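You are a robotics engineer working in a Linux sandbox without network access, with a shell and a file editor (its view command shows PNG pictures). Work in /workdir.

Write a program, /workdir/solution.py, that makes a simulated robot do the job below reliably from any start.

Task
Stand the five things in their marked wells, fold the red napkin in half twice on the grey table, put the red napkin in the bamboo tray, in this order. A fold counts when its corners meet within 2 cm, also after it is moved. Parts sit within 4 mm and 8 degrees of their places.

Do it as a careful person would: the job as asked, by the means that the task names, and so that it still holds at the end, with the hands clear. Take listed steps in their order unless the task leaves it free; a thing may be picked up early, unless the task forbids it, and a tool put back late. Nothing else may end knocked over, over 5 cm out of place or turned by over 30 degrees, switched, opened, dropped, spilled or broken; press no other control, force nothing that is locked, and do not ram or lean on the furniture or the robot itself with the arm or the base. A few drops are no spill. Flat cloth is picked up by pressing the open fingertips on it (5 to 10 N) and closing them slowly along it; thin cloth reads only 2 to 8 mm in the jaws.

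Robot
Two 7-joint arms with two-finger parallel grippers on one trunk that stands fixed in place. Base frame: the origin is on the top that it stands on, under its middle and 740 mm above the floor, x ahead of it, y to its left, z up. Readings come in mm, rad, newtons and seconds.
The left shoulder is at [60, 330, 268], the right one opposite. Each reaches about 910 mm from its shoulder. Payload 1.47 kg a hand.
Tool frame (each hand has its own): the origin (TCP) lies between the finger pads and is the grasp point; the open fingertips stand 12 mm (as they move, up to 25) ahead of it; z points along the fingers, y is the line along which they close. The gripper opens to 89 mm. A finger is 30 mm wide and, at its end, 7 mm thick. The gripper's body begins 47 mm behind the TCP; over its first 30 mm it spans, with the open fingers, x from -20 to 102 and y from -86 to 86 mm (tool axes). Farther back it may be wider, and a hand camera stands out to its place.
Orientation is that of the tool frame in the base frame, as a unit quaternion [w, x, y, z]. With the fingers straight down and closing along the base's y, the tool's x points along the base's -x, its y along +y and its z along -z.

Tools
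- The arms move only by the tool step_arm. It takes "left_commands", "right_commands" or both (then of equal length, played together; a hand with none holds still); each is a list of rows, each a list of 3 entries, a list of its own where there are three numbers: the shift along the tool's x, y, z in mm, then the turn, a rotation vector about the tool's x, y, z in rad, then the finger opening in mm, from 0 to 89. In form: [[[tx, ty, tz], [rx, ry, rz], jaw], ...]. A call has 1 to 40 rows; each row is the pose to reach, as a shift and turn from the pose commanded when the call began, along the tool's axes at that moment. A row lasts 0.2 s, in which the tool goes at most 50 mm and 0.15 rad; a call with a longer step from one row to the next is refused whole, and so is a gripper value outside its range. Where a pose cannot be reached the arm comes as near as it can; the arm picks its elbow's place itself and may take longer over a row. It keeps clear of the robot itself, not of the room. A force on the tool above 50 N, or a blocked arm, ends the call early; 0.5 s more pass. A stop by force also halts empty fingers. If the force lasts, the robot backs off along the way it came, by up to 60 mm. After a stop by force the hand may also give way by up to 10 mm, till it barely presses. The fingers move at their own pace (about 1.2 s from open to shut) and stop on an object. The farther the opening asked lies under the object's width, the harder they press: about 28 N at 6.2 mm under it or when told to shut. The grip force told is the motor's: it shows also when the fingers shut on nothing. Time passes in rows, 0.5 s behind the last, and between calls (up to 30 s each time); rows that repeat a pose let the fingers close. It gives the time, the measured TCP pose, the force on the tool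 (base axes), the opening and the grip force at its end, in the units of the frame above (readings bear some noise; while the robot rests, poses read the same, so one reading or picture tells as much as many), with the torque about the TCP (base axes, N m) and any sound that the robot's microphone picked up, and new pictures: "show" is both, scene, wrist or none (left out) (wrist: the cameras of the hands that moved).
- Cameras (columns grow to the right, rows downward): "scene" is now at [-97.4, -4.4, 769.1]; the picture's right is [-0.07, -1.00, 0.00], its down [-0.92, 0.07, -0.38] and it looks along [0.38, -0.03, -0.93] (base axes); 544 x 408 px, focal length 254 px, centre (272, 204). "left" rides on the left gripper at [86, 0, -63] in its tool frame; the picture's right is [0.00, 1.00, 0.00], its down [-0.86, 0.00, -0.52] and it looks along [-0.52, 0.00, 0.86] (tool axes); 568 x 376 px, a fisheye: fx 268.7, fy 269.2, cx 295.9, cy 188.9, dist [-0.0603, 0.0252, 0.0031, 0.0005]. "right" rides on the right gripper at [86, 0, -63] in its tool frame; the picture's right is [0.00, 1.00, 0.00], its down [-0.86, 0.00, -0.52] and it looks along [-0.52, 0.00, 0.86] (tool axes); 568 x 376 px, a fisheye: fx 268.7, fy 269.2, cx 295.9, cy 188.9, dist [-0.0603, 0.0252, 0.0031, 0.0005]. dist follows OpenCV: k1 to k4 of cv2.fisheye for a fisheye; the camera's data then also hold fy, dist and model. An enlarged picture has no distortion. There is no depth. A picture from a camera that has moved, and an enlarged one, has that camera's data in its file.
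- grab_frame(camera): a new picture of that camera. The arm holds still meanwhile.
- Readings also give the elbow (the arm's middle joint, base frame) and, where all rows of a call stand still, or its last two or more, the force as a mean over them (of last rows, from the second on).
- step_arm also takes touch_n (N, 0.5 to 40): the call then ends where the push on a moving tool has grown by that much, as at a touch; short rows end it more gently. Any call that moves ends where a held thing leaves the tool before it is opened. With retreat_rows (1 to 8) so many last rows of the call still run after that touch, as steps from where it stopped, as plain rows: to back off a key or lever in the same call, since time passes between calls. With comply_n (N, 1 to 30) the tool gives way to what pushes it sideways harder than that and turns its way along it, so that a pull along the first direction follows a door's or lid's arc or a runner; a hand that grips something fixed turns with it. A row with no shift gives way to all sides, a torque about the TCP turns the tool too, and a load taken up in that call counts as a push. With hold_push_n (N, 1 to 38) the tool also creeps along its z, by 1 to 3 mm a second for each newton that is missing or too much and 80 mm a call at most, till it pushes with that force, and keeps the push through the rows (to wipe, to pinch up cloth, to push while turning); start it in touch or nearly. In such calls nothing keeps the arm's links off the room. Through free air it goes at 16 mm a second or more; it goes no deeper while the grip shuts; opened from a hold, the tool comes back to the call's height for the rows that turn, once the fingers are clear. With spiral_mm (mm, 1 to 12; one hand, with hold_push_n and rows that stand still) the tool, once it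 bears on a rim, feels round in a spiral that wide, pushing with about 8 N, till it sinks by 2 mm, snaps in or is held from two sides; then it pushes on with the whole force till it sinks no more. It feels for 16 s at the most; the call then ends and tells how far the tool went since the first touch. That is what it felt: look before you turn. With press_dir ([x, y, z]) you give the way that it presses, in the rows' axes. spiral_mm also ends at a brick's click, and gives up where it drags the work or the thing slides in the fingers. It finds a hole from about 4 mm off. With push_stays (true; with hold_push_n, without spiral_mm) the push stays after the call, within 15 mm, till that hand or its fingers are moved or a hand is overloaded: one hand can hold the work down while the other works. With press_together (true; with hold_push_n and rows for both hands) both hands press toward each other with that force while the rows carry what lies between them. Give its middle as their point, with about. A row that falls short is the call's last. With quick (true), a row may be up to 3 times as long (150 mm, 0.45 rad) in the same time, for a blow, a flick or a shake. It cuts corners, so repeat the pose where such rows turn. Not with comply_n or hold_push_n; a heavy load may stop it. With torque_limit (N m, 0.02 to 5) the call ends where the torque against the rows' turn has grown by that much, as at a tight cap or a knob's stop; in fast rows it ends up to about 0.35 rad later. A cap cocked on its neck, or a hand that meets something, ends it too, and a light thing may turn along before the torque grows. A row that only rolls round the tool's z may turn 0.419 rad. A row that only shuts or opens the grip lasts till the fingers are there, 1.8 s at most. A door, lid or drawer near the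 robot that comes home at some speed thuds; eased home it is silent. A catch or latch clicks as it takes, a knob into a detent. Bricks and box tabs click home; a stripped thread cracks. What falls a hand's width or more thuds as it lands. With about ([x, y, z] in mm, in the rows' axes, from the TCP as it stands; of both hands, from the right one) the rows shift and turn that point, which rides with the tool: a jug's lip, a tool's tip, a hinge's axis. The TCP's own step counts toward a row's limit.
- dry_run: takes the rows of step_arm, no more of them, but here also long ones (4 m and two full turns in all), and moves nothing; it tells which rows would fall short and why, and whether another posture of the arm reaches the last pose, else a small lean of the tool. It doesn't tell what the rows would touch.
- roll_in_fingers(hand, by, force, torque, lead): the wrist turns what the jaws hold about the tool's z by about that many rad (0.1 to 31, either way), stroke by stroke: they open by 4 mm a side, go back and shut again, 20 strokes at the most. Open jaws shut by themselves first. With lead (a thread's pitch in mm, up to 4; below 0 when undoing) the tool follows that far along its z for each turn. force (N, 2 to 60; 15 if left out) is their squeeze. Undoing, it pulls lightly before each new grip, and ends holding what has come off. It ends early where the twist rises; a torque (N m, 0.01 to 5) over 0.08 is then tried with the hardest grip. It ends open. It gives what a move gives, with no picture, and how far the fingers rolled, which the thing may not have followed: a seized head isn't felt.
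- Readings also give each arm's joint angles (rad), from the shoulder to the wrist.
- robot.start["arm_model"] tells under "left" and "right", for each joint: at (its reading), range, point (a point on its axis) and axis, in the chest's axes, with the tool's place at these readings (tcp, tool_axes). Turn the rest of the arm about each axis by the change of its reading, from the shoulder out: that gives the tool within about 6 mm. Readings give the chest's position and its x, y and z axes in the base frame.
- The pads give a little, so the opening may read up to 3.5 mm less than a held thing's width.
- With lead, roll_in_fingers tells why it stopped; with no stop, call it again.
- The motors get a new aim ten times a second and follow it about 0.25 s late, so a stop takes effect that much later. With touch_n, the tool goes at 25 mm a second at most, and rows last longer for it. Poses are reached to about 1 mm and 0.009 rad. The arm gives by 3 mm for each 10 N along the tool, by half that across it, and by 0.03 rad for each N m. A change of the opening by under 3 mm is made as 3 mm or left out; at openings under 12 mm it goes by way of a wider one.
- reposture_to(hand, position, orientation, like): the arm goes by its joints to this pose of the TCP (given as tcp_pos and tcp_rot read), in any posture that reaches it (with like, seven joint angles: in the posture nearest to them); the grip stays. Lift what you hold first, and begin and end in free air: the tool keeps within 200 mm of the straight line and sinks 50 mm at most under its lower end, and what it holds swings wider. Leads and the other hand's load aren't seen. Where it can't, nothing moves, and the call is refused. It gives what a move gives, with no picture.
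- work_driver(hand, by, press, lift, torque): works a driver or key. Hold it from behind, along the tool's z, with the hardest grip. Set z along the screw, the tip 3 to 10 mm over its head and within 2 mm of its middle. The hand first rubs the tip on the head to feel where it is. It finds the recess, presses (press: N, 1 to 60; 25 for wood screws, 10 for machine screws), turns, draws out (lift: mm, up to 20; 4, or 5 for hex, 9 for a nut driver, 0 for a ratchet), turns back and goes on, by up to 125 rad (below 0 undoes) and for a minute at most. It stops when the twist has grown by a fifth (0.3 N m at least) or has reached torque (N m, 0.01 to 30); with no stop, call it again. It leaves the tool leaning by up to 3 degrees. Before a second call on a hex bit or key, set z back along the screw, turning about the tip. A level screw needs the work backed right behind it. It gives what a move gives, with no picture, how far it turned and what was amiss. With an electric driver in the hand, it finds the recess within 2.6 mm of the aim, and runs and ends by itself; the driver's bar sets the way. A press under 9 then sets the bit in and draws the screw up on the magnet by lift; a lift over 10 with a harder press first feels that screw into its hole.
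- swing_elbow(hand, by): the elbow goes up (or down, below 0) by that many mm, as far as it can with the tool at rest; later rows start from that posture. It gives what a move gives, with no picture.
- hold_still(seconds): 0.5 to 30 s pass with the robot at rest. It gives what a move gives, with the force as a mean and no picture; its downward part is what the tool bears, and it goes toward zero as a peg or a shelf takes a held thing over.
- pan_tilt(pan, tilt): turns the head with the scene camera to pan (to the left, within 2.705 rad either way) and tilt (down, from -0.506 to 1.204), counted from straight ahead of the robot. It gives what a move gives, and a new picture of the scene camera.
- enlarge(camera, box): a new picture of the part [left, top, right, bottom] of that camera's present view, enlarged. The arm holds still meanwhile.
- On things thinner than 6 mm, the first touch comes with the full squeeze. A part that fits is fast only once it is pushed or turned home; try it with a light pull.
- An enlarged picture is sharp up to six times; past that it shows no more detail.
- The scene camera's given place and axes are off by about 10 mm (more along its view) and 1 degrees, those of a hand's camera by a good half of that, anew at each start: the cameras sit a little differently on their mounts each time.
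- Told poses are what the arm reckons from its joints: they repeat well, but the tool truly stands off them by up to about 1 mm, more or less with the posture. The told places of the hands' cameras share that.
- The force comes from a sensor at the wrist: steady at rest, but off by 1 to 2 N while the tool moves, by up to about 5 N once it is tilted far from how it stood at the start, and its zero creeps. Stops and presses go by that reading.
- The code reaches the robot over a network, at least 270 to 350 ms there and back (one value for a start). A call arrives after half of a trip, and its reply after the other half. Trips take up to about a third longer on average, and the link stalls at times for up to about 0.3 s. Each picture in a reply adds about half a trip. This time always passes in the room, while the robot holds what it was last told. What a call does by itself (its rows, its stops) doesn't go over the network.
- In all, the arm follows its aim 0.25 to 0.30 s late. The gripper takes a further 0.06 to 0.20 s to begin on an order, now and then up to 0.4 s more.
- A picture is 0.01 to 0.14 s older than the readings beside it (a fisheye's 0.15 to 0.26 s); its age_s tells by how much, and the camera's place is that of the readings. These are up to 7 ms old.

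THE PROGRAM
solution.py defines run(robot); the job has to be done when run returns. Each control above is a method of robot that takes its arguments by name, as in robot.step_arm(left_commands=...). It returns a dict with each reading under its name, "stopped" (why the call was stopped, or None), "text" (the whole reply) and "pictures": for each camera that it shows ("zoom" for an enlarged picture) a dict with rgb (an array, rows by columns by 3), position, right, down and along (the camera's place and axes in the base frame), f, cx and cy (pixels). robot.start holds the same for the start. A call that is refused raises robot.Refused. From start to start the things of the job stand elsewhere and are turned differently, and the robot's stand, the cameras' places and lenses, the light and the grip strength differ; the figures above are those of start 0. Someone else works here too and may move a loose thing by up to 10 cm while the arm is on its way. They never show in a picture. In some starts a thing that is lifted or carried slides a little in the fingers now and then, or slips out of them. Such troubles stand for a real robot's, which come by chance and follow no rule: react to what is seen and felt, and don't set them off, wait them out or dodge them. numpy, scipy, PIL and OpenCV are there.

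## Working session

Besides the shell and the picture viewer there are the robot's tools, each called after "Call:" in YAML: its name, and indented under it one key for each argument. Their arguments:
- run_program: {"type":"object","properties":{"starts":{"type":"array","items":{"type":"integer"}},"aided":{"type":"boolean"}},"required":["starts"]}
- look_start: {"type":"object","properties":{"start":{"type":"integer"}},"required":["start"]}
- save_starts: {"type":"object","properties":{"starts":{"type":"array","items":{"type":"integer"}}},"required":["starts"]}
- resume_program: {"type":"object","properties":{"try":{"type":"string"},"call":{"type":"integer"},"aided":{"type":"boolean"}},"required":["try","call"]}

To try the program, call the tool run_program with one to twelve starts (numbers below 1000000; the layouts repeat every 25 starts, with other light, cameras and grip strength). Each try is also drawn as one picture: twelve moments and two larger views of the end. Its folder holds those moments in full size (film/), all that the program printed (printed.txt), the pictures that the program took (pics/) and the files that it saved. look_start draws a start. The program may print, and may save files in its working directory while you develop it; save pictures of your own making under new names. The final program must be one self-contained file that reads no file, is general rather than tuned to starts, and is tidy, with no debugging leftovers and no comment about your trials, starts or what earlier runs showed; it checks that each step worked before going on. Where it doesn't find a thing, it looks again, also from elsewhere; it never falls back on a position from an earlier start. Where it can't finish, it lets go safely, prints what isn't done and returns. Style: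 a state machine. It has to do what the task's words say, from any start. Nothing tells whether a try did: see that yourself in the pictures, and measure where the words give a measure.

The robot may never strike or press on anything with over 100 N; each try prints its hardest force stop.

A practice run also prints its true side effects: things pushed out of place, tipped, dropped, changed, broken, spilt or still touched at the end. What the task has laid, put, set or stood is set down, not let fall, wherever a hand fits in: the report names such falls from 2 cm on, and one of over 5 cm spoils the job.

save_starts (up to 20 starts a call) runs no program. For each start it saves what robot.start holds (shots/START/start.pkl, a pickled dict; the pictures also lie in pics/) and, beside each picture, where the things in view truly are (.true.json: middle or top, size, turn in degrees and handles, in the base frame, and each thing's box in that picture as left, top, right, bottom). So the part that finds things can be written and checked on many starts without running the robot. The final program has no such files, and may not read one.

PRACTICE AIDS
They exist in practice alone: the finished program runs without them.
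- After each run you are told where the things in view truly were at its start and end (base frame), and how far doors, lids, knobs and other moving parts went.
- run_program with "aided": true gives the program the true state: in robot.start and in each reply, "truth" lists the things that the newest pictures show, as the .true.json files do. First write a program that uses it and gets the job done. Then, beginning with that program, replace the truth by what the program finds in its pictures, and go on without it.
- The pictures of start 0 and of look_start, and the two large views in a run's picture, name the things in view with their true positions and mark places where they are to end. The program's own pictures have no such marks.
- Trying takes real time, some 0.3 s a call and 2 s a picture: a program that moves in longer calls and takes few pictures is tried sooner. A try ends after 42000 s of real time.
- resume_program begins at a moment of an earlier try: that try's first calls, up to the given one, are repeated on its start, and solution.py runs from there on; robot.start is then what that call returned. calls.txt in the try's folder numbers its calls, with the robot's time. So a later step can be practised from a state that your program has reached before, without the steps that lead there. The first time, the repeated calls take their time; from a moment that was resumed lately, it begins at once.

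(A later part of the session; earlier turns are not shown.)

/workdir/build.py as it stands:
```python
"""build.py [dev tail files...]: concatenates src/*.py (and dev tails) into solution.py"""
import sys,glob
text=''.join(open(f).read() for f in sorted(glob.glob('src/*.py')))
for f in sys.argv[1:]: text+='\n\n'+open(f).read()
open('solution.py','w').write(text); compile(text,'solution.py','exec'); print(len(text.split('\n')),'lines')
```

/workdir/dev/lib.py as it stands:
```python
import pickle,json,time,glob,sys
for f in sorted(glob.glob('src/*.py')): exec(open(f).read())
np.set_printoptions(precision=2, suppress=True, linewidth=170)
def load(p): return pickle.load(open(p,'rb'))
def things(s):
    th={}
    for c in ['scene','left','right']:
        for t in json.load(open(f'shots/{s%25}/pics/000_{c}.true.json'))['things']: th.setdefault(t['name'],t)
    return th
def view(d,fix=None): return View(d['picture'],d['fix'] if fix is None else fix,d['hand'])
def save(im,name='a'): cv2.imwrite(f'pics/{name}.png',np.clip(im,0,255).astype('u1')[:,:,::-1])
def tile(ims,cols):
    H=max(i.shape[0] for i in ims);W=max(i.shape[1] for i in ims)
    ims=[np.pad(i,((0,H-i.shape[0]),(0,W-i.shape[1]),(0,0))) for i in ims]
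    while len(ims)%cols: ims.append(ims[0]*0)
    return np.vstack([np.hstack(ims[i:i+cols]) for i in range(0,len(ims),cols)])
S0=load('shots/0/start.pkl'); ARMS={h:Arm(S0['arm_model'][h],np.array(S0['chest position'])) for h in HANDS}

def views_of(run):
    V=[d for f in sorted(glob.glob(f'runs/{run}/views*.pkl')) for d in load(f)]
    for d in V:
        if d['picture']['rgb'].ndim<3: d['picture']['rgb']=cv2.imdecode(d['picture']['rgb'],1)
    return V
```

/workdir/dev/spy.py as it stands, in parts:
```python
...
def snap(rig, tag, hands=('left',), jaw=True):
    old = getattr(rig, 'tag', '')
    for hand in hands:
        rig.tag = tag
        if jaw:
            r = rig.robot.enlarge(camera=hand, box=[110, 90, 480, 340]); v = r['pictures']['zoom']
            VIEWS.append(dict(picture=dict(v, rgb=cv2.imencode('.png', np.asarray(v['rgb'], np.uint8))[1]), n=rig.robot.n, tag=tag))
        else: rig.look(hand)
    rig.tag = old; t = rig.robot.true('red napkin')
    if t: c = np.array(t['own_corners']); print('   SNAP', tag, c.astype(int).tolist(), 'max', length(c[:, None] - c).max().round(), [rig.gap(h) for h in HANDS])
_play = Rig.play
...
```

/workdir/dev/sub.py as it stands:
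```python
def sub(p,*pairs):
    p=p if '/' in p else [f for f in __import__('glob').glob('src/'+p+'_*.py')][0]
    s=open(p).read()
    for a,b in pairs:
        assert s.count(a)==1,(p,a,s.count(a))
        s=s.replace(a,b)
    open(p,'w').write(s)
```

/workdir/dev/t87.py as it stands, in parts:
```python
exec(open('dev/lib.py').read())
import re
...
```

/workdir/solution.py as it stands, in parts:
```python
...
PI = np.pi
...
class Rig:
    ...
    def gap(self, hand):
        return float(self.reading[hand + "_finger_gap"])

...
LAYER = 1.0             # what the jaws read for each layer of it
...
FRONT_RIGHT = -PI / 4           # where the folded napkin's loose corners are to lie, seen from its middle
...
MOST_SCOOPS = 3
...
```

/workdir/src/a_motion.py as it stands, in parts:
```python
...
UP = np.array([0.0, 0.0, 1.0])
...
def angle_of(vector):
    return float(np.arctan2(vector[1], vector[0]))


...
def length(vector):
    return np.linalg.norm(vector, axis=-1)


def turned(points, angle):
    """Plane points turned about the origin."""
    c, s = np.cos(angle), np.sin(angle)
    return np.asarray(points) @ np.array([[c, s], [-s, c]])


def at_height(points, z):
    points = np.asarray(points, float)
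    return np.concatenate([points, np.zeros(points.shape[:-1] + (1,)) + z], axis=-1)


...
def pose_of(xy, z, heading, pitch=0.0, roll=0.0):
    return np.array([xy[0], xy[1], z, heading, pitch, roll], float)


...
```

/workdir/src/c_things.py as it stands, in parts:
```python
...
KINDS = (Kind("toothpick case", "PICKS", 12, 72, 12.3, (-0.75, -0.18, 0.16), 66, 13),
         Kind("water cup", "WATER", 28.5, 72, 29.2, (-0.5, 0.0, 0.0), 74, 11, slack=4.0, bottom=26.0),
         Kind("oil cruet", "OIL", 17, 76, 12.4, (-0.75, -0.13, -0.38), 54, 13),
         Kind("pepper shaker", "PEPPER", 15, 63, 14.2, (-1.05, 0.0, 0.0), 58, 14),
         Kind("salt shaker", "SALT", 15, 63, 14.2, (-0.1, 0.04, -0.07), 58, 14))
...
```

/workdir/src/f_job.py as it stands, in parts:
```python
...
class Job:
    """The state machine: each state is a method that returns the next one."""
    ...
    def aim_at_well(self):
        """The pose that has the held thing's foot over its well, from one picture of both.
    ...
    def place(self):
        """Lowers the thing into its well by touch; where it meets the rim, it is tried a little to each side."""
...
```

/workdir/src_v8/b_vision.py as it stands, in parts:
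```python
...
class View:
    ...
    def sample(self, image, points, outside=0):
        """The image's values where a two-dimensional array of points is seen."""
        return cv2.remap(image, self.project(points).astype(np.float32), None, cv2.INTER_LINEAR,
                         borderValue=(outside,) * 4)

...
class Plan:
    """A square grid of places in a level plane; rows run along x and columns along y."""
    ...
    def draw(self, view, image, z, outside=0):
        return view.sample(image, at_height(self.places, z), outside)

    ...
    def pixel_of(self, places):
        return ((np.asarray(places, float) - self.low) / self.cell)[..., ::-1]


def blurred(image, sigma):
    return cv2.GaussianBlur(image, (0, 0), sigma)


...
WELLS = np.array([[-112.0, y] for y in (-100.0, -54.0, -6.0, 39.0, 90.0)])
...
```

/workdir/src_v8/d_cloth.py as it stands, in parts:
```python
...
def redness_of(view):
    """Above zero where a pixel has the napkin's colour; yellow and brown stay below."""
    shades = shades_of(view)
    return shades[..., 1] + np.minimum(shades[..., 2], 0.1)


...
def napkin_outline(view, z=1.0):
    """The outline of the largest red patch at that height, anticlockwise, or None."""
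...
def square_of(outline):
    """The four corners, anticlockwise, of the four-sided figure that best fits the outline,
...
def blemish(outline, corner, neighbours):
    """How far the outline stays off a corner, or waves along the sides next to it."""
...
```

```bash
cd /workdir; for s in 90 88 92; do echo "=== $s"; awk '/STATE fold_once/{p=1} p' runs/066_start$s/log.txt | grep -v "iron\|pressed\|feel" | cut -c1-170 | tail -52; done
```

```text
=== 90
STATE survey_napkin 645.5 call 295
   TRUE [[515, 33, -32], [201, 32, 1], [194, 33, 2], [514, 30, -18]] 0.48 top 12.0 max 323.0
   square [[192, 35], [198, -131], [515, -128], [521, 40]] sides [329. 166. 317. 168.] stray 12.5 area 0.49 front 500.4
STATE slide_out 661.2 call 300
STATE survey_napkin 685.9 call 309
   TRUE [[514, 33, -33], [203, 42, 1], [196, 44, 2], [513, 30, -19]] 0.5 top 12.0 max 320.0
   square [[192, -121], [515, -128], [519, 39], [193, 45]] sides [166. 323. 167. 326.] stray 10.0 area 0.49 front 500.4
STATE fold_again 702.0 call 314
   edges [526.29  38.37] [519.62  39.  ]
   edges [193.36  45.22] [194.23  44.  ]
   SNAP before [[501, 29, -2], [203, 42, 1], [195, 44, 2], [509, 30, 20]] max 315.0 [83.6, 83.6]
   scooped [11.2, 2.4]
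   SNAP scooped [[506, 29, -6], [203, 42, 1], [195, 44, 2], [515, 29, 16]] max 321.0 [11.2, 2.4]
   SNAP down [[506, 29, -6], [203, 42, 1], [195, 44, 2], [515, 29, 16]] max 321.0 [11.2, 2.4]
   SNAP laid [[505, 32, -32], [206, 45, 1], [199, 47, 2], [508, 25, -27]] max 311.0 [27.6, 27.6]
STATE survey_napkin 735.8 call 332
   TRUE [[505, 32, -32], [206, 45, 1], [199, 47, 2], [508, 25, -27]] 0.49 top 11.0 max 311.0
   square [[193, -118], [516, -131], [515, 37], [197, 48]] sides [167. 323. 167. 318.] stray 9.3 area 0.48 front 500.4
STATE slide_out 751.7 call 337
STATE survey_napkin 778.1 call 347
   TRUE [[505, 33, -31], [202, 39, 1], [195, 41, 2], [508, 26, -26]] 0.49 top 9.0 max 315.0
   square [[193, -125], [517, -129], [518, 37], [194, 42]] sides [167. 324. 166. 324.] stray 12.6 area 0.49 front 500.4
STATE fold_again 794.3 call 352
   edges [526.53  36.57] [519.   36.5]
   edges [193.57  41.82] [194.  41.]
   SNAP before [[518, 26, -28], [202, 39, 1], [195, 41, 2], [503, 20, 17]] max 325.0 [84.0, 84.0]
   scooped [1.8, 2.4]
   SNAP scooped [[520, 22, -29], [206, 42, 1], [201, 45, 1], [509, 3, 18]] max 321.0 [1.8, 2.4]
   edges [202.  41.] [194.5   48.82]
   SNAP down [[303, -2, 3], [202, 42, 1], [197, 44, 3], [221, 15, 22]] max 116.0 [1.8, 2.4]
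   SNAP laid [[207, 45, 7], [202, 41, 1], [197, 44, 2], [210, 24, 8]] max 25.0 [28.3, 28.0]
STATE survey_napkin 835.6 call 374
   TRUE [[207, 45, 7], [202, 41, 1], [197, 44, 2], [210, 24, 8]] 0.27 top 16.0 max 25.0
   square [[192, 43], [194, -124], [362, -124], [367, 45]] sides [175. 167. 168. 169.] stray 6.8 area 0.26 front 500.4
STATE turn_round 851.8 call 379
STATE survey_napkin 872.3 call 387
   TRUE [[354, -118, 6], [360, -112, 1], [365, -115, 2], [350, -96, 7]] 0.27 top 15.0 max 25.0
   square [[182, 33], [192, -135], [365, -116], [350, 50]] sides [168. 169. 174. 167.] stray 6.7 area 0.26 front 500.4
STATE slide_out 881.0 call 391
STATE survey_napkin 911.7 call 400
   TRUE [[522, -120, 2], [521, -116, -15], [526, -119, -16], [521, -98, 3]] 0.26 top 15.0 max 29.0
   square [[360, 42], [361, -126], [526, -119], [523, 48]] sides [163. 168. 165. 168.] stray 6.6 area 0.25 front 500.4
STATE stow 927.2 call 405
   SNAP before [[503, -117, 33], [516, -114, 25], [518, -116, 30], [503, -98, 27]] max 24.0 [83.6, 83.6]
   scooped [3.1, 3.1]
   SNAP scooped [[515, -118, 26], [517, -114, 26], [520, -116, 31], [512, -97, 22]] max 22.0 [3.1, 3.1]
   SNAP down [[396, 118, 37], [398, 123, 38], [400, 121, 44], [394, 139, 31]] max 23.0 [3.1, 3.1]
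   SNAP laid [[413, 116, 13], [419, 121, 6], [424, 119, 7], [407, 138, 11]] max 26.0 [27.6, 28.3]
STATE check_tray 972.8 call 427
   TRUE [[413, 116, 13], [419, 121, 6], [424, 119, 7], [407, 138, 11]] 0.27 top 19.0 max 26.0
   square [[250, 275], [254, 110], [424, 120], [412, 284]] sides [162. 166. 170. 164.] stray 5.8 area 0.25 front 500.4
The job is done.
=== 88
   pinch edge {'left': ([159.0, 65.0], -0.3, 'corner', 0, 35), 'right': ([174.0, -197.0], 0.0, 'corner', 3, 28)}
   pinched [1.9, 1.9]
STATE survey_napkin 666.3 call 312
   TRUE [[166, 100, 1], [498, 96, 1], [501, -231, 1], [172, -224, 11]] 0.97 top 11.0 max 471.0
   square [[170, 100], [169, -236], [504, -230], [500, 99]] sides [330. 337. 335. 328.] stray 6.1 area 1.0 front 500.70000000000005
STATE survey_napkin 725.6 call 341
   TRUE [[173, 107, 1], [507, 109, 0], [513, -226, -1], [181, -215, 10]] 0.98 top 10.0 max 476.0
   square [[174, 105], [178, -226], [514, -226], [511, 111]] sides [336. 330. 336. 337.] stray 5.5 area 1.02 front 500.70000000000005
STATE fold_once 736.9 call 350
   pinch half {'left': ([341.0, 93.0], 4.7, 'corner', 1, 166), 'right': ([347.0, -209.0], 4.7, 'corner', 3, 166)}
   pinched [1.9, 1.9]
STATE survey_napkin 786.9 call 363
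   TRUE [[151, 37, 1], [152, 36, 2], [486, 37, 1], [477, 36, 1]] 0.52 top 14.0 max 335.0
   square [[148, 38], [146, -131], [485, -130], [482, 38]] sides [334. 168. 339. 168.] stray 4.0 area 0.51 front 500.70000000000005
STATE slide_out 800.5 call 368
STATE survey_napkin 824.7 call 377
   TRUE [[194, 34, 1], [195, 32, 2], [524, 38, -16], [505, 32, -17]] 0.51 top 10.0 max 330.0
   square [[192, 34], [191, -134], [519, -130], [521, 38]] sides [328. 167. 328. 168.] stray 6.2 area 0.5 front 500.70000000000005
STATE fold_again 840.2 call 382
   edges [525.41  38.14] [520.  38.]
   edges [192.44  33.82] [192.  34.]
   SNAP before [[194, 34, 1], [195, 32, 2], [517, 34, 30], [509, 33, 17]] max 324.0 [84.0, 83.5]
   scooped [3.1, 2.4]
   SNAP scooped [[197, 34, 1], [198, 32, 2], [517, 34, 32], [513, 34, 23]] max 321.0 [3.1, 2.4]
   edges [200.  34.] [195.  38.]
   SNAP down [[196, 35, 1], [197, 33, 2], [217, 32, 39], [220, 33, 32]] max 44.0 [2.4, 2.4]
   SNAP laid [[195, 34, 1], [196, 33, 2], [189, 37, 3], [204, 34, 13]] max 18.0 [27.6, 28.1]
STATE survey_napkin 880.7 call 404
   TRUE [[195, 34, 1], [196, 33, 2], [189, 37, 3], [204, 34, 13]] 0.27 top 15.0 max 18.0
   square [[188, -134], [355, -133], [359, 36], [189, 35]] sides [169. 167. 169. 169.] stray 5.4 area 0.26 front 500.70000000000005
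STATE turn_round 896.8 call 409
STATE survey_napkin 916.5 call 417
   TRUE [[346, -136, 1], [345, -134, 2], [350, -139, 3], [335, -135, 13]] 0.27 top 15.0 max 18.0
   square [[177, -130], [346, -140], [359, 29], [187, 38]] sides [168. 169. 169. 173.] stray 4.3 area 0.26 front 500.70000000000005
STATE slide_out 925.3 call 421
STATE survey_napkin 957.0 call 431
   TRUE [[521, -126, -14], [522, -124, -11], [526, -129, -13], [519, -125, 7]] 0.26 top 15.0 max 22.0
   square [[360, -128], [521, -129], [523, 40], [364, 40]] sides [168. 161. 168. 158.] stray 9.7 area 0.24 front 500.70000000000005
STATE slide_out 972.2 call 436
STATE survey_napkin 995.2 call 445
   TRUE [[522, -125, -13], [523, -124, -9], [527, -129, -11], [519, -125, 9]] 0.26 top 12.0 max 22.0
   square [[359, 36], [359, -131], [522, -129], [522, 40]] sides [163. 168. 163. 169.] stray 8.4 area 0.25 front 500.70000000000005
STATE stow 1010.8 call 450
   SNAP before [[514, -124, 25], [513, -122, 25], [517, -127, 31], [501, -124, 29]] max 16.0 [83.5, 83.5]
   scooped [3.6, 4.0]
   SNAP scooped [[516, -124, 23], [515, -122, 24], [519, -127, 29], [512, -126, 22]] max 10.0 [3.6, 4.0]
   SNAP down [[397, 169, 33], [397, 171, 34], [398, 165, 39], [394, 166, 30]] max 10.0 [3.1, 3.6]
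   SNAP laid [[420, 169, 6], [419, 171, 7], [422, 166, 7], [407, 168, 18]] max 19.0 [28.3, 27.6]
STATE check_tray 1056.0 call 472
   TRUE [[420, 169, 6], [419, 171, 7], [422, 166, 7], [407, 168, 18]] 0.27 top 18.0 max 19.0
   square [[247, 327], [253, 161], [418, 168], [412, 331]] sides [165. 165. 166. 163.] stray 3.4 area 0.25 front 500.70000000000005
The job is done.
=== 92
STATE fold_once 494.1 call 244
   pinch half {'left': ([330.0, 82.0], -1.6, 'corner', 1, 164), 'right': ([331.0, -220.0], -1.6, 'corner', 3, 162)}
   pinched [2.0, 2.0]
STATE survey_napkin 567.6 call 265
   TRUE [[485, 35, 1], [150, 35, 1], [148, 38, 2], [482, 33, 7]] 0.52 top 15.0 max 337.0
   square [[144, 35], [146, -133], [486, -126], [483, 39]] sides [339. 168. 340. 165.] stray 5.5 area 0.51 front 500.70000000000005
STATE slide_out 580.6 call 270
STATE survey_napkin 605.6 call 279
   TRUE [[514, 34, -29], [198, 39, 1], [196, 41, 2], [523, 30, -20]] 0.5 top 7.0 max 328.0
   square [[192, -128], [517, -128], [517, 38], [193, 39]] sides [167. 326. 166. 323.] stray 9.6 area 0.49 front 500.70000000000005
STATE fold_again 621.1 call 284
   edges [526.43  38.31] [515.96  37.58]
   edges [193.43  38.96] [194.  38.]
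   SNAP before [[508, 33, -1], [198, 39, 1], [196, 41, 2], [510, 28, 30]] max 316.0 [84.0, 84.0]
   scooped [2.5, 2.0]
   SNAP scooped [[501, 32, 1], [199, 40, 1], [198, 42, 2], [517, 25, 32]] max 321.0 [2.5, 2.0]
   edges [202.  38.] [194.   44.5]
   SNAP down [[224, 40, 8], [196, 39, 1], [194, 41, 2], [216, 30, 39]] max 44.0 [2.5, 2.0]
   SNAP laid [[202, 40, 21], [195, 39, 1], [194, 41, 2], [188, 34, 1]] max 25.0 [27.5, 27.5]
STATE survey_napkin 663.9 call 306
   TRUE [[202, 40, 21], [195, 39, 1], [194, 41, 2], [188, 34, 1]] 0.24 top 21.0 max 25.0
   square [[187, 36], [189, -129], [356, -126], [354, 43]] sides [167. 165. 167. 169.] stray 4.4 area 0.25 front 500.70000000000005
STATE turn_round 681.9 call 311
STATE survey_napkin 702.6 call 319
   TRUE [[334, -133, 21], [342, -131, 1], [343, -134, 2], [349, -127, 1]] 0.26 top 21.0 max 26.0
   square [[174, -127], [346, -135], [359, 28], [188, 42]] sides [169. 172. 164. 172.] stray 4.0 area 0.26 front 500.70000000000005
STATE slide_out 711.5 call 323
STATE survey_napkin 743.9 call 333
   TRUE [[527, -126, 9], [518, -124, -16], [523, -126, -13], [526, -121, -13]] 0.25 top 18.0 max 27.0
   square [[363, -128], [529, -127], [519, 39], [365, 40]] sides [168. 166. 166. 154.] stray 4.1 area 0.24 front 500.70000000000005
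STATE slide_out 759.4 call 338
STATE survey_napkin 782.8 call 347
   TRUE [[521, -126, 15], [518, -124, -12], [522, -127, -8], [525, -121, -8]] 0.26 top 15.0 max 27.0
   square [[360, 38], [358, -130], [527, -127], [522, 39]] sides [162. 168. 168. 167.] stray 4.6 area 0.25 front 500.70000000000005
STATE stow 798.5 call 352
   SNAP before [[504, -124, 34], [513, -122, 22], [514, -124, 25], [518, -117, 28]] max 17.0 [84.5, 83.5]
   scooped [3.2, 4.0]
   SNAP scooped [[516, -125, 26], [514, -123, 20], [515, -125, 22], [519, -121, 29]] max 10.0 [3.2, 4.0]
   SNAP down [[397, 168, 35], [396, 171, 29], [397, 169, 31], [398, 172, 39]] max 10.0 [3.2, 4.0]
   SNAP laid [[412, 168, 20], [414, 171, 6], [415, 169, 7], [419, 175, 6]] max 17.0 [27.5, 27.5]
STATE check_tray 843.4 call 374
   TRUE [[412, 168, 20], [414, 171, 6], [415, 169, 7], [419, 175, 6]] 0.26 top 20.0 max 17.0
   square [[245, 329], [248, 162], [416, 172], [407, 332]] sides [162. 167. 169. 160.] stray 3.7 area 0.25 front 500.70000000000005
The job is done.
```

```bash
cd /workdir; cat > dev/t88.py <<'EOF'
exec(open('dev/lib.py').read())
ims=[]
for run in sys.argv[1:]:
    V=views_of(run); idx=[i for i,d in enumerate(V) if d['tag']=='check_tray' and 'hand' in d]
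    lay=[i for i,d in enumerate(V) if d['tag']=='laid']
    tr=[i for i,d in enumerate(V) if d['tag']=='turn_round']
    for i in ([tr[0]-1] if tr else [])+idx[-1:]:
        d=V[i]; t=[t for t in d['truth'] if t['name']=='red napkin'][0]; c=np.array(t['own_corners']); m=c.mean(0)
        v=view(d); P=Plan(m[:2]-45,m[:2]+45,0.45); im=P.draw(v,v.rgb,m[2]); im=np.clip(im[::-1,::-1]*1.2,0,255).astype('u1').copy()
        for k in c:
            ray=v.place+(k-v.place)*(m[2]-v.place[2])/(k[2]-v.place[2]); p=P.pixel_of(ray[:2]); cv2.circle(im,(int(im.shape[1]-1-p[0]),int(im.shape[0]-1-p[1])),2,(0,255,255),-1)
        cv2.putText(im,f"{run[:3]} {run[9:]} {length(c[:,None]-c).max():.0f}",(3,14),0,0.5,(0,0,255),1); ims.append(im)
save(tile(ims,6))
EOF
python3 dev/t88.py 066_start{83,84,85,87,88,90,91,92,93} 064_start{63,64,69} 065_start{76,81,80}
```

```text
(no output)
```

View /workdir/pics/a.png

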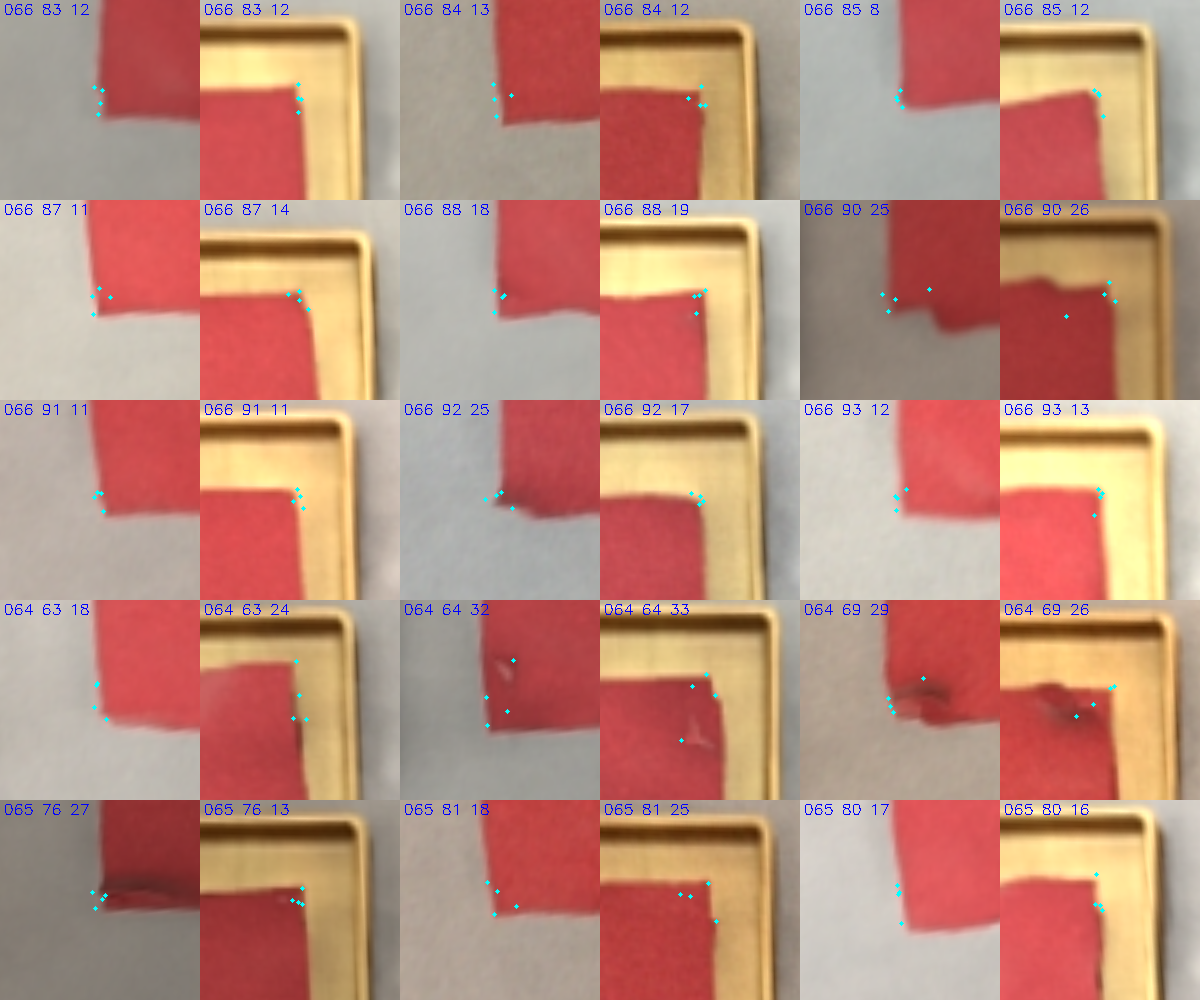

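```bash
cd /workdir; cat > dev/t89.py <<'EOF'
exec(open('dev/lib.py').read())
import os
R=[]
for r in sorted(sum([glob.glob(f'runs/{a}*') for a in sys.argv[1:]],[])):
    run=os.path.basename(r)
    if not os.path.exists(r+'/views.pkl'): continue
    V=[d for f in sorted(glob.glob(f'runs/{run}/views*.pkl')) for d in load(f)]
    def nap(d):
        t=[t for t in d.get('truth') or [] if t['name']=='red napkin']; return np.array(t[0]['own_corners']) if t else None
    last=None; seq=[]
    for i,d in enumerate(V):
        if 'hand' not in d: continue
        if d['tag'] in('survey_napkin','check_tray') and last in ('fold_again','turn_round','stow','slide_out') and nap(d) is not None:
            c=nap(d); s=length(c[:,None]-c).max()
            if s<60: seq.append((last,s,d,c))
        if d['tag'] in('fold_again','turn_round','stow','slide_out','survey_napkin','spread','check_tray'): last=d['tag']
    for l,s,d,c in seq:
        d['picture']['rgb']=cv2.imdecode(d['picture']['rgb'],1) if d['picture']['rgb'].ndim<3 else d['picture']['rgb']
        R.append(dict(run=run,after=l,s=s,d=dict(d,truth=None),c=c,final=seq[-1][1],end=seq[-1][0]))
pickle.dump(R,open('pics/folded.pkl','wb')); print(len(R))
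EOF
python3 dev/t89.py 05[6-9] 06
cat > dev/t90.py <<'EOF'
exec(open('dev/lib.py').read())
R=load('pics/folded.pkl'); out=[]
for r in R:
    if r['after']!=sys.argv[1]: continue
    v=view(r['d']); z=9 if r['d']['tag']=='check_tray' else 4; o=napkin_outline(v,z); cs,stray=square_of(o); i=length(cs-r['c'][:,:2].mean(0)).argmin()
    b=blemish(o,cs[i],cs[[i-1,i-3]]); sides=length(cs-np.roll(cs,1,0))
    a,bb=[(n-cs[i])/length(n-cs[i]) for n in cs[[i-1,i-3]]]
    g=Plan((6,6),(60,60),1.0).places; P=cs[i]+g[...,:1]*a+g[...,1:]*bb
    L=np.log(v.sample(blurred(v.rgb[...,0],0.7),at_height(P,z))+5); ins=cv2.erode(v.sample(redness_of(v),at_height(P,z),0),np.ones((1,1)))>0.5*np.median(v.sample(redness_of(v),at_height(P,z),0))
    ins=cv2.erode(ins.astype('u1'),np.ones((5,5)))>0
    dark=np.median(L[ins])-np.percentile(L[ins],1)
    out.append((r['final'],r['s'],b,stray,dark,sides.min(),sides.max(),r['c'][:,2].max(),r['run'],r['end']))
for o in sorted(out): print(np.array(o[:8]),*o[8:])
EOF
python3 dev/t90.py fold_again
```

```text
180
[  4.69   6.4    3.49   3.63   0.03 166.7  169.69   4.  ] 058_start0 stow
[  5.2    4.24   3.89   5.03   0.04 166.89 170.43   5.  ] 060_start37 stow
[  5.74   5.1    3.89   3.89   0.03 166.71 169.3    4.  ] 060_start42 stow
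[  7.55   6.4    2.94   3.96   0.03 167.47 170.4    5.  ] 060_start41 stow
[  8.77   9.85   2.72   3.14   0.05 166.31 169.02   3.  ] 064_start68 stow
[  9.22   9.22   3.02   3.06   0.03 167.51 169.63   6.  ] 062_start55 fold_again
[  9.43   8.49   3.2    4.13   0.03 166.25 170.1    6.  ] 058_start13 slide_out
[ 10.25  11.05   1.62   3.18   0.03 166.12 170.82   4.  ] 065_start72 stow
[ 10.49  10.49   2.92   5.     0.06 166.52 171.64   4.  ] 062_start52 fold_again
[ 10.63  10.63   3.01   4.22   0.05 165.07 171.58   4.  ] 062_start54 fold_again
[ 10.72  11.49   3.75   5.53   0.03 167.26 173.99   9.  ] 064_start62 stow
[ 10.86  10.63   3.2    5.12   0.04 165.1  170.41   4.  ] 066_start91 stow
[ 11.53  11.53   1.5    3.3    0.03 165.44 170.91  10.  ] 062_start48 fold_again
[ 11.75   8.06   4.18   3.68   0.05 165.31 169.8    4.  ] 066_start85 stow
[ 11.75  12.57   2.49   3.03   0.04 165.94 170.04   7.  ] 062_start58 stow
[ 11.92  11.92   4.19   4.77   0.04 167.19 170.98   7.  ] 062_start56 fold_again
[ 12.04  12.21   3.02   5.63   0.08 166.52 169.66   5.  ] 066_start83 stow
[ 12.21  12.21   4.01   6.11   0.04 168.61 171.87   9.  ] 062_start47 fold_again
[ 12.21  12.88   1.93   3.8    0.06 168.05 170.52  10.  ] 066_start84 stow
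[ 12.37  12.21   2.46   5.51   0.07 167.15 170.01   5.  ] 065_start79 stow
[ 12.73  12.73   4.84   2.98   0.04 166.44 170.52  12.  ] 062_start51 fold_again
[ 13.38  12.45   3.38   4.22   0.1  166.55 169.91   5.  ] 066_start93 stow
[ 13.38  14.9    4.52   5.73   0.1  167.83 172.64  13.  ] 064_start67 stow
[ 13.45  27.48   1.68   5.77   0.36 165.47 170.42  24.  ] 065_start76 stow
[ 14.18  11.75   5.4    5.4    0.03 165.72 171.51   6.  ] 060_start45 stow
[ 14.35  10.68   2.69   4.35   0.04 168.42 170.29   8.  ] 066_start87 stow
[ 14.59  14.04   3.28   4.41   0.04 168.56 170.08   5.  ] 064_start70 stow
[ 14.9   14.04   2.14   3.91   0.06 165.83 169.27   4.  ] 064_start60 turn_round
[ 15.    13.45   4.39   8.3    0.05 166.79 171.47   8.  ] 065_start74 stow
[ 15.59   5.83   5.95   5.95   0.04 167.24 169.28   4.  ] 065_start82 slide_out
[ 15.91  11.87   5.64   9.26   0.05 169.07 173.28   6.  ] 065_start73 stow
[ 16.28  17.12   3.64   5.5    0.04 164.61 172.39   3.  ] 065_start80 stow
[ 17.15  25.14   4.39   4.39   0.19 164.63 169.14  21.  ] 066_start92 stow
[ 18.71  18.28   4.22   5.45   0.06 167.46 169.36  13.  ] 066_start88 stow
[ 22.56   6.78   4.45   5.36   0.02 164.46 171.25   5.  ] 058_start9 stow
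[ 24.29  24.29   2.82   6.83   0.04 153.06 172.24  10.  ] 058_start19 fold_again
[ 24.49  17.72   5.79   5.79   0.05 164.59 171.49   8.  ] 064_start63 stow
[ 24.76  18.14   2.91   6.33   0.06 165.95 173.4    5.  ] 065_start81 stow
[ 25.81  24.6   11.19   6.76   0.09 167.03 174.68   8.  ] 066_start90 stow
[ 25.88  29.44   5.27   4.7    0.37 164.76 169.3   24.  ] 064_start69 stow
[ 31.97  16.16   4.19   5.47   0.09 165.71 168.81   6.  ] 065_start77 slide_out
[ 33.14  31.95   2.51   6.87   0.15 164.43 174.3   19.  ] 064_start64 stow
[ 38.29  13.96   2.47   4.6    0.04 167.95 170.17  14.  ] 065_start78 stow
[ 51.58  46.18   6.48   8.44   0.38 165.08 171.49  21.  ] 060_start36 stow
```

```bash
cd /workdir; python3 dev/t90.py turn_round | awk '{print}' | tail -32; echo; python3 dev/t90.py stow | tail -32
```

```text
[  8.77   8.6    2.92   2.78   0.08 166.45 170.69   3.  ] 064_start68 stow
[ 10.25  10.39   1.84   5.37   0.03 165.   174.64   4.  ] 065_start72 stow
[ 10.72  10.68   5.32   4.88   0.04 165.31 171.75  10.  ] 064_start62 stow
[ 10.86  11.18   2.13   5.82   0.04 163.88 175.02   4.  ] 066_start91 stow
[ 11.75  12.04   1.76   2.15   0.04 163.9  170.94   7.  ] 062_start58 stow
[ 11.75  12.08   2.68   5.43   0.06 165.55 169.49   4.  ] 066_start85 stow
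[ 12.04  12.21   3.4    5.42   0.12 164.43 172.3    5.  ] 066_start83 stow
[ 12.21  11.     3.5    3.83   0.03 166.55 171.06   9.  ] 066_start84 stow
[ 12.37  12.41   2.63   4.8    0.08 166.25 171.4    5.  ] 065_start79 stow
[ 13.38  14.49   5.52   5.29   0.11 167.77 171.24  12.  ] 064_start67 stow
[ 13.38  19.13   2.48   5.27   0.11 165.45 170.84   4.  ] 066_start93 stow
[ 13.45  27.66   1.22   5.44   0.14 164.53 171.72  23.  ] 065_start76 stow
[ 14.35  11.18   4.77   4.61   0.04 166.65 172.93   9.  ] 066_start87 stow
[ 14.59  15.68   2.32   3.95   0.04 166.38 169.58   5.  ] 064_start70 stow
[ 14.9   14.9    1.79   2.99   0.09 166.19 170.29   4.  ] 064_start60 turn_round
[ 15.    12.73   2.74   6.97   0.06 169.44 175.73   7.  ] 065_start74 stow
[ 15.59   4.69   3.58   4.65   0.03 166.58 171.93   4.  ] 065_start82 slide_out
[ 15.91  13.96   5.08   8.3    0.05 168.94 173.56   6.  ] 065_start73 stow
[ 16.28  16.03   1.93   6.39   0.03 164.25 179.08   3.  ] 065_start80 stow
[ 17.15  25.71   3.87   4.02   0.17 163.55 171.99  21.  ] 066_start92 stow
[ 18.71  18.47   2.63   4.29   0.06 168.27 172.5   13.  ] 066_start88 stow
[ 24.49  17.03   5.47   6.79   0.05 164.24 177.87   7.  ] 064_start63 stow
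[ 24.76  21.63   2.44   5.27   0.11 166.51 171.96   5.  ] 065_start81 stow
[ 25.81  24.72   6.8    6.71   0.14 166.9  173.85   7.  ] 066_start90 stow
[ 25.88  28.34   4.01   3.52   0.18 164.41 171.67  22.  ] 064_start69 stow
[ 31.97  17.03   2.83   7.05   0.06 165.74 171.44   6.  ] 065_start77 slide_out
[ 33.14  32.37   9.07   8.81   0.18 167.14 172.11  19.  ] 064_start64 stow
[ 38.29  12.65   1.76   5.7    0.04 166.55 170.36  13.  ] 065_start78 stow
Traceback (most recent call last):
  File "/workdir/dev/t90.py", line 5, in <module>
    v=view(r['d']); z=9 if r['d']['tag']=='check_tray' else 4; o=napkin_outline(v,z); cs,stray=square_of(o); i=length(cs-r['c'][:,:2].mean(0)).argmin()
                                                                                               ~~~~~~~~~^^^
  File "<string>", line 145, in square_of
AttributeError: 'NoneType' object has no attribute 'astype'
```

```bash
cd /workdir; python3 - <<'EOF'
import glob,re
for f in sorted(glob.glob('runs/06[0-9]*/log.txt')):
    L=open(f).read().split('\n'); seq=[]; area=''
    for l in L:
        if l.startswith('   square'): area=re.search(r'area ([\d.]+)',l)[1]
        if l.startswith('STATE') and l.split()[1] in('spread','fold_once','fold_again','stow','turn_round','iron'): seq.append({'spread':'s','fold_once':'F1','fold_again':'F2','stow':'ST','turn_round':'T','iron':'i'}[l.split()[1]]+(f'({area})' if 'spread' in l else ''))
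    if seq: print(f[5:16].replace('_start',' '),' '.join(seq))
EOF
```

```text
060 36 s(0.34) F1 F2 s(0.46) s(0.83) s(0.77) F1 F2 F2 ST s(0.24) s(0.47) s(0.5) s(0.5)
060 37 s(0.3) s(0.79) s(0.96) s(0.99) F1 F2 ST
060 38 s(0.32) s(0.79) s(0.97) s(0.99) s(1.02) s(1.01) s(0.93) s(0.88)
060 39 s(0.35) s(0.68) s(0.69) s(0.78) s(0.88) s(0.94) s(1.01) s(1.01)
060 40 s(0.33) s(0.78) s(0.96) s(0.95) s(0.96) s(0.26) s(0.43) s(0.66)
060 41 s(0.31) s(0.65) s(0.75) s(0.64) s(0.96) s(1.01) F1 F2 ST ST s(0.24) s(0.35)
060 42 s(0.32) s(0.91) s(0.91) s(0.94) s(0.94) s(0.94) F1 F2 ST s(0.24) s(0.38)
060 43 s(0.33) s(0.83) s(1.02) F1 s(0.52) s(0.48) s(0.47) s(0.31) s(0.71)
060 44 s(0.32) s(0.62) s(0.27) s(0.7) s(0.65) s(0.63) s(0.82) s(0.8)
060 45 s(0.31) s(0.46) s(0.79) s(0.94) s(1.0) s(1.0) F1 F2 ST ST ST ST s(0.27) s(0.22)
061 37 s(0.52) s(0.38) s(0.72) s(0.84) s(0.83) s(0.25) s(0.39) s(0.28) s(0.32) s(0.37) s(0.71) s(0.64) s(0.79) s(0.78) s(0.7) s(0.82) s(0.94) s(0.94) s(0.94)
062 47 s(0.38) s(0.9) s(0.93) s(0.92) s(0.93) s(0.95) s(1.01) s(0.93) F1 F2 T T T T T T T
062 48 s(0.39) s(0.83) s(0.91) s(0.93) s(0.96) s(1.02) s(0.93) F1 s(1.0) F1 F2 T T T T T T T
062 49 s(0.38) s(0.82) s(1.0) s(1.01) s(1.01) s(0.96) s(0.97) F1 s(0.5) s(0.65) s(0.84)
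062 51 s(0.37) s(0.81) s(0.97) F1 F2 T T T T T T T
062 52 s(0.32) s(0.8) s(0.98) F1 F2 T T T T T T T
062 53 s(0.33) s(0.82) s(0.72) s(0.92) s(0.93) s(0.96) s(0.95) s(1.0) s(0.92) s(0.93)
062 54 s(0.33) s(0.84) s(0.97) s(0.98) F1 F2 T T T T T T T
062 55 s(0.29) s(0.85) F1 F2 T T T T T T T
062 56 s(0.35) s(0.83) F1 F2 T T T T T T T
062 58 s(0.33) s(0.8) s(0.94) s(0.91) s(0.96) s(0.95) s(1.01) F1 F2 T ST
064 59 s(0.36) s(0.37) s(0.83) s(0.95) s(1.0) F1 s(0.51) s(0.95) F1 s(0.51) s(0.84) s(1.0) s(0.9) s(0.84)
064 60 s(0.31) s(0.85) F1 F2 T s(0.26) s(0.27) s(0.45) s(0.55) s(0.8) s(0.78) s(0.8) s(0.74) s(0.3) s(0.31)
064 61 s(0.35) s(0.89) F1 s(0.32) s(0.31) s(0.38) s(0.54) s(0.72) s(1.0) s(1.0) s(1.01) s(1.0) s(0.88)
064 62 s(0.3) s(0.89) s(0.89) F1 F2 T ST
064 63 s(0.32) s(0.84) s(0.88) F1 F2 T ST ST ST ST ST ST ST
064 64 s(0.35) s(0.77) s(0.89) F1 F2 T ST
064 65 s(0.33) s(0.81) s(0.87) s(0.95) F1 s(0.49) s(0.94) F1 s(0.24) s(0.31) s(0.3) s(0.36) s(0.67) s(0.86)
064 66 s(0.3) s(0.52) s(0.6) s(0.73) s(0.76) s(0.78) s(0.75) s(0.77) s(0.68) s(0.71) s(0.2) s(0.34)
064 67 s(0.32) s(0.88) F1 F2 T ST
064 68 s(0.33) s(0.83) F1 F2 T ST
064 69 s(0.32) s(0.84) s(0.89) F1 F2 T ST
064 70 s(0.31) s(0.88) s(0.97) F1 F2 T ST
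065 71 s(0.33) s(0.61) s(0.89) s(1.01) s(1.01) s(1.01) F1 s(0.52) F1 F2 F2 F2 F2 F2 F2 F2 F2
065 72 s(0.38) s(0.9) F1 F2 T ST
065 73 s(0.39) s(0.88) s(0.94) F1 F2 T ST
065 74 s(0.38) s(0.8) F1 s(0.51) s(1.01) s(0.99) s(0.82) s(0.89) s(0.96) F1 F2 T ST
065 76 s(0.37) s(0.88) s(1.0) F1 F2 T ST
065 77 s(0.32) s(0.83) F1 s(0.51) s(0.57) s(0.92) s(0.99) F1 F2 T ST ST ST ST ST s(0.28)
065 78 s(0.33) s(0.32) s(0.47) s(0.9) s(0.95) F1 F2 T ST ST ST
065 79 s(0.33) s(0.81) F1 s(0.51) F1 F2 T ST
065 80 s(0.29) s(0.81) F1 s(0.51) s(0.58) s(0.92) F1 F2 T ST
065 81 s(0.35) s(0.84) s(0.89) F1 F2 T ST
065 82 s(0.32) s(0.26) s(0.42) s(0.75) s(0.96) F1 F2 F2 T ST ST ST s(0.28) s(0.54) s(0.86) s(0.84)
066 83 s(0.33) s(0.82) i F1 F2 T ST
066 84 s(0.37) s(0.38) s(0.7) s(0.7) s(0.91) s(0.91) s(0.99) i F1 F2 T ST
066 85 s(0.31) s(0.88) i F1 s(0.51) s(0.57) i F1 F2 T ST
066 87 s(0.3) s(0.88) s(0.95) i F1 F2 T ST
066 88 s(0.32) s(0.8) i F1 s(0.51) s(0.6) i F1 F2 T ST
066 90 s(0.33) s(0.76) s(0.93) i F1 F2 F2 T ST
066 91 s(0.31) s(0.62) s(0.96) s(0.96) i F1 F2 T ST
066 92 s(0.32) s(0.95) i F1 F2 T ST
066 93 s(0.33) s(0.84) i F1 F2 T ST
```

```bash
cd /workdir; cat > /tmp/e3.py <<'EOF'
import sys; sys.path.insert(0,'dev')
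from sub import sub
sub('f',
('MOST_SPREADS = 18\nMOST_SCOOPS = 3','MOST_SPREADS = 14\nMOST_SCOOPS = 2'),
('''        self.scoops = 0                 # that were let go again
''','''        self.scoops = 0                 # in a row that were let go again
'''),
('''        self.folds, self.scoops = 1, 0
''','''        self.folds = 1
'''),
('''        Where a hand misses layers, or that one has them bunched, they let go again and None is returned.
''','''        Where a hand misses layers, or that one has too many, as of a corner that is turned in,
        they let go again and None is returned.
'''),
('(excess[loose] < 2.2 or self.scoops >= MOST_SCOOPS)','(excess[loose] < self.folds or self.scoops >= MOST_SCOOPS)'),
('''        A third layer in the left hand is a corner that was turned in: then the napkin is folded anew.
''','''        If its layers do not lie right in the fingers, the first fold is made anew.
'''),
('''        if start is None:
            return self.survey_napkin
        thickness = rig.gap("left")
''','''        if start is None:
            self.folds = 0
            return self.survey_napkin
'''),
('''        turned_in = (thickness + rig.gap("left")) / 2 > 2.9 * LAYER
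''',''),
('self.folds, self.loose = 0 if turned_in else 2, FRONT_RIGHT + PI','self.folds, self.loose = 2, FRONT_RIGHT + PI'))
EOF
python3 /tmp/e3.py && python3 build.py && awk 'length>120' solution.py; python3 -m pyflakes solution.py 2>&1 | head; grep -n "SEATED\|lower_to" solution.py
cat > dev/names.py <<'EOF'
import ast,builtins,symtable,re
src=open('solution.py').read(); g={}; exec(src,g)
def walk(t):
    for s in t.get_symbols():
        if s.is_global() and s.is_referenced() and s.get_name() not in g and not hasattr(builtins,s.get_name()): print('undefined',s.get_name(),'in',t.get_name())
    for c in t.get_children(): walk(c)
walk(symtable.symtable(src,'s','exec'))
tree=ast.parse(src)
for n in ast.walk(tree):
    if isinstance(n,(ast.FunctionDef,ast.ClassDef)) and not n.name.startswith('__') and len(re.findall(r'\b'+n.name+r'\b',src))<2: print('unused',n.name)
for k in g:
    if k.isupper() and len(re.findall(r'\b'+k+r'\b',src))<2: print('unused',k)
for c in tree.body:
    if isinstance(c,ast.ClassDef):
        stores={n.attr for n in ast.walk(c) if isinstance(n,ast.Attribute) and isinstance(n.value,ast.Name) and n.value.id=='self' and isinstance(n.ctx,ast.Store)}|set(dir(g[c.name]))|set(getattr(g[c.name],'__annotations__',{}))
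        for n in ast.walk(c):
            if isinstance(n,ast.Attribute) and isinstance(n.value,ast.Name) and n.value.id=='self' and n.attr not in stores: print('attr?',c.name,n.attr)
EOF
python3 dev/names.py; grep -n "scooped" runs/06[456]*/log.txt | grep -v SNAP | sed 's/.*start//' | tr '\n' ' ' | sed 's/\/log.txt:[0-9]*: *scooped//g'
```

```text
2162 lines
python3.13: No module named pyflakes
undefined z in top
undefined y in top
unused STRAIGHT_DOWN
60 [3.2, 2.3] 62 [2.4, 2.0] 62 [3.1, 4.1] 63 [2.4, 2.0] 63 [3.1, 2.0] 63 [3.7, 12.9] 63 [2.4, 2.4] 63 [2.4, 4.4] 63 [2.0, 4.1] 63 [2.7, 2.4] 63 [3.1, 3.7] 64 [3.2, 2.0] 64 [4.0, 4.0] 67 [1.9, 1.9] 67 [3.2, 3.8] 68 [2.4, 2.4] 68 [3.2, 4.3] 69 [3.2, 2.0] 69 [3.2, 3.6] 70 [1.9, 1.9] 70 [3.1, 3.6] 71 [2.0, 13.2] 72 [1.9, 2.4] 72 [3.2, 3.5] 73 [2.7, 2.7] 73 [4.1, 3.1] 74 [2.4, 1.9] 74 [3.6, 3.6] 76 [2.8, 2.0] 76 [3.2, 4.0] 77 [2.0, 2.4] 77 [13.6, 3.6] 77 [10.8, 11.2] 77 [0.0, 4.0] 77 [11.2, 2.4] 77 [4.0, 3.2] 78 [2.5, 1.9] 78 [8.7, 3.7] 78 [13.6, 4.0] 78 [13.3, 4.0] 79 [3.2, 1.9] 79 [3.2, 3.2] 80 [1.9, 2.5] 80 [4.0, 3.1] 81 [1.9, 1.9] 81 [3.8, 3.8] 82 [2.0, 11.2] 82 [2.0, 2.0] 82 [11.2, 4.0] 82 [11.6, 13.5] 82 [3.3, 3.3] 83 [2.4, 2.0] 83 [3.3, 3.3] 84 [2.2, 1.9] 84 [10.4, 3.3] 85 [2.0, 2.3] 85 [3.2, 3.2] 87 [2.5, 2.0] 87 [3.5, 3.2] 88 [3.1, 2.4] 88 [3.6, 4.0] 90 [11.2, 2.4] 90 [1.8, 2.4] 90 [3.1, 3.1] 91 [2.4, 2.0] 91 [3.2, 3.6] 92 [2.5, 2.0] 92 [3.2, 4.0] 93 [2.8, 2.0] 93 [3.2, 3.2] 
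```

```bash
cd /workdir; python3 - <<'EOF'
import sys; sys.path.insert(0,'dev')
from sub import sub
sub('b',("STRAIGHT_DOWN = 0.544   # the pitch at which a hand's camera looks straight down\n",""))
EOF
python3 build.py; python3 dev/names.py; cat > dev/t91.py <<'EOF'
exec(open('dev/lib.py').read())
D=[d for d in load('pics/held.pkl') if d['t']]
class R: pass
NUM={'toothpick case':3,'water cup':4,'oil cruet':2,'pepper shaker':1,'salt shaker':0}
for d in [d for d in D if d['run'] in('066_start86','066_start94','066_start89','066_start83')]:
    k=[k for k in KINDS if k.name==d['t']['name']][0]; p,ax,g=d['hand']; h=angle_of(ax[:,0]); n=NUM[k.name]
    j=Job.__new__(Job); j.held=k; j.wells={k.label:n}; j.upright=ax.T@UP
    ty=round((p[1]+(2.3*k.top+30+k.reach)*np.sin(h)-WELLS[n,1]-20)/50)*50+20; j.tray=np.array([300.,ty,0.])
    r=R(); j.rig=r; r.pose=lambda hand:pose_of(p,p[2],h,0.8); r.measured=lambda hand:(p,ax); r.look=lambda *a:view(d)
    log=[]; r.move=lambda goals,s:log.append(np.array(goals['right'])[-1,:3].round(1).tolist()); r.feel=lambda *a:0; r.gap=lambda h:2*k.radius-1
    try:
        a=j.aim_at_well(); true=np.array([187.7,ty+WELLS[n,1]-0.5])-d['t']['centre'][:2]; print(d['run'],k.label,turned(a[:2]-p[:2]-true,-h))
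        r.measured=lambda hand:(p if not log else np.r_[p[:2],p[2]-90+15],ax); j.place()
    except Trouble as t: print('   ',t,log[:3])
EOF
python3 dev/t91.py
```

```text
2161 lines
undefined z in top
undefined y in top
066_start83 PICKS [-0.9  -1.82]
    the toothpick case does not go into its well [[195.6, 297.5, 119.2], [196.6, 295.8, 105.2], [194.7, 299.3, 105.2]]
066_start83 WATER [ 0.08 -1.75]
    the water cup does not go into its well [[193.8, 350.9, 127.3], [194.8, 349.2, 113.3], [192.8, 352.7, 113.3]]
066_start83 OIL [ 0.91 -1.44]
    the oil cruet does not go into its well [[194.8, 253.9, 106.8], [195.8, 252.1, 92.8], [193.8, 255.6, 92.8]]
066_start83 PEPPER [ 0.37 -0.98]
    the pepper shaker does not go into its well [[195.2, 203.8, 111.3], [196.2, 202.0, 97.3], [194.2, 205.5, 97.3]]
066_start83 SALT [-0.84 -0.74]
    the salt shaker does not go into its well [[195.8, 156.4, 111.4], [196.8, 154.7, 97.4], [194.9, 158.2, 97.4]]
066_start86 PICKS [ 1.68 -1.13]
    the toothpick case does not go into its well [[195.0, 246.8, 120.1], [195.9, 245.1, 106.1], [194.0, 248.6, 106.1]]
    the water cup hangs askew in the fingers []
066_start86 PEPPER [ 1.66 -0.37]
    the pepper shaker does not go into its well [[195.1, 152.8, 111.0], [196.1, 151.1, 97.0], [194.1, 154.5, 97.0]]
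066_start89 PICKS [-0.67 -0.8 ]
    the toothpick case does not go into its well [[194.9, 245.7, 119.6], [195.8, 244.0, 105.6], [193.9, 247.5, 105.6]]
066_start94 PICKS [-0.47 -0.67]
    the toothpick case does not go into its well [[194.8, 294.8, 119.5], [195.8, 293.1, 105.5], [193.8, 296.6, 105.5]]
066_start94 WATER [0.98 1.04]
    the water cup does not go into its well [[191.7, 348.2, 126.6], [192.7, 346.4, 112.6], [190.8, 349.9, 112.6]]
066_start94 OIL [-0.27 -0.68]
    the oil cruet does not go into its well [[194.5, 250.8, 107.5], [195.5, 249.1, 93.5], [193.5, 252.5, 93.5]]
066_start94 PEPPER [ 0.01 -0.72]
    the pepper shaker does not go into its well [[194.7, 202.9, 111.8], [195.7, 201.1, 97.8], [193.7, 204.6, 97.8]]
066_start94 SALT [-1.8  -0.09]
    the salt shaker does not go into its well [[195.6, 154.9, 111.3], [196.6, 153.1, 97.3], [194.7, 156.6, 97.3]]
```

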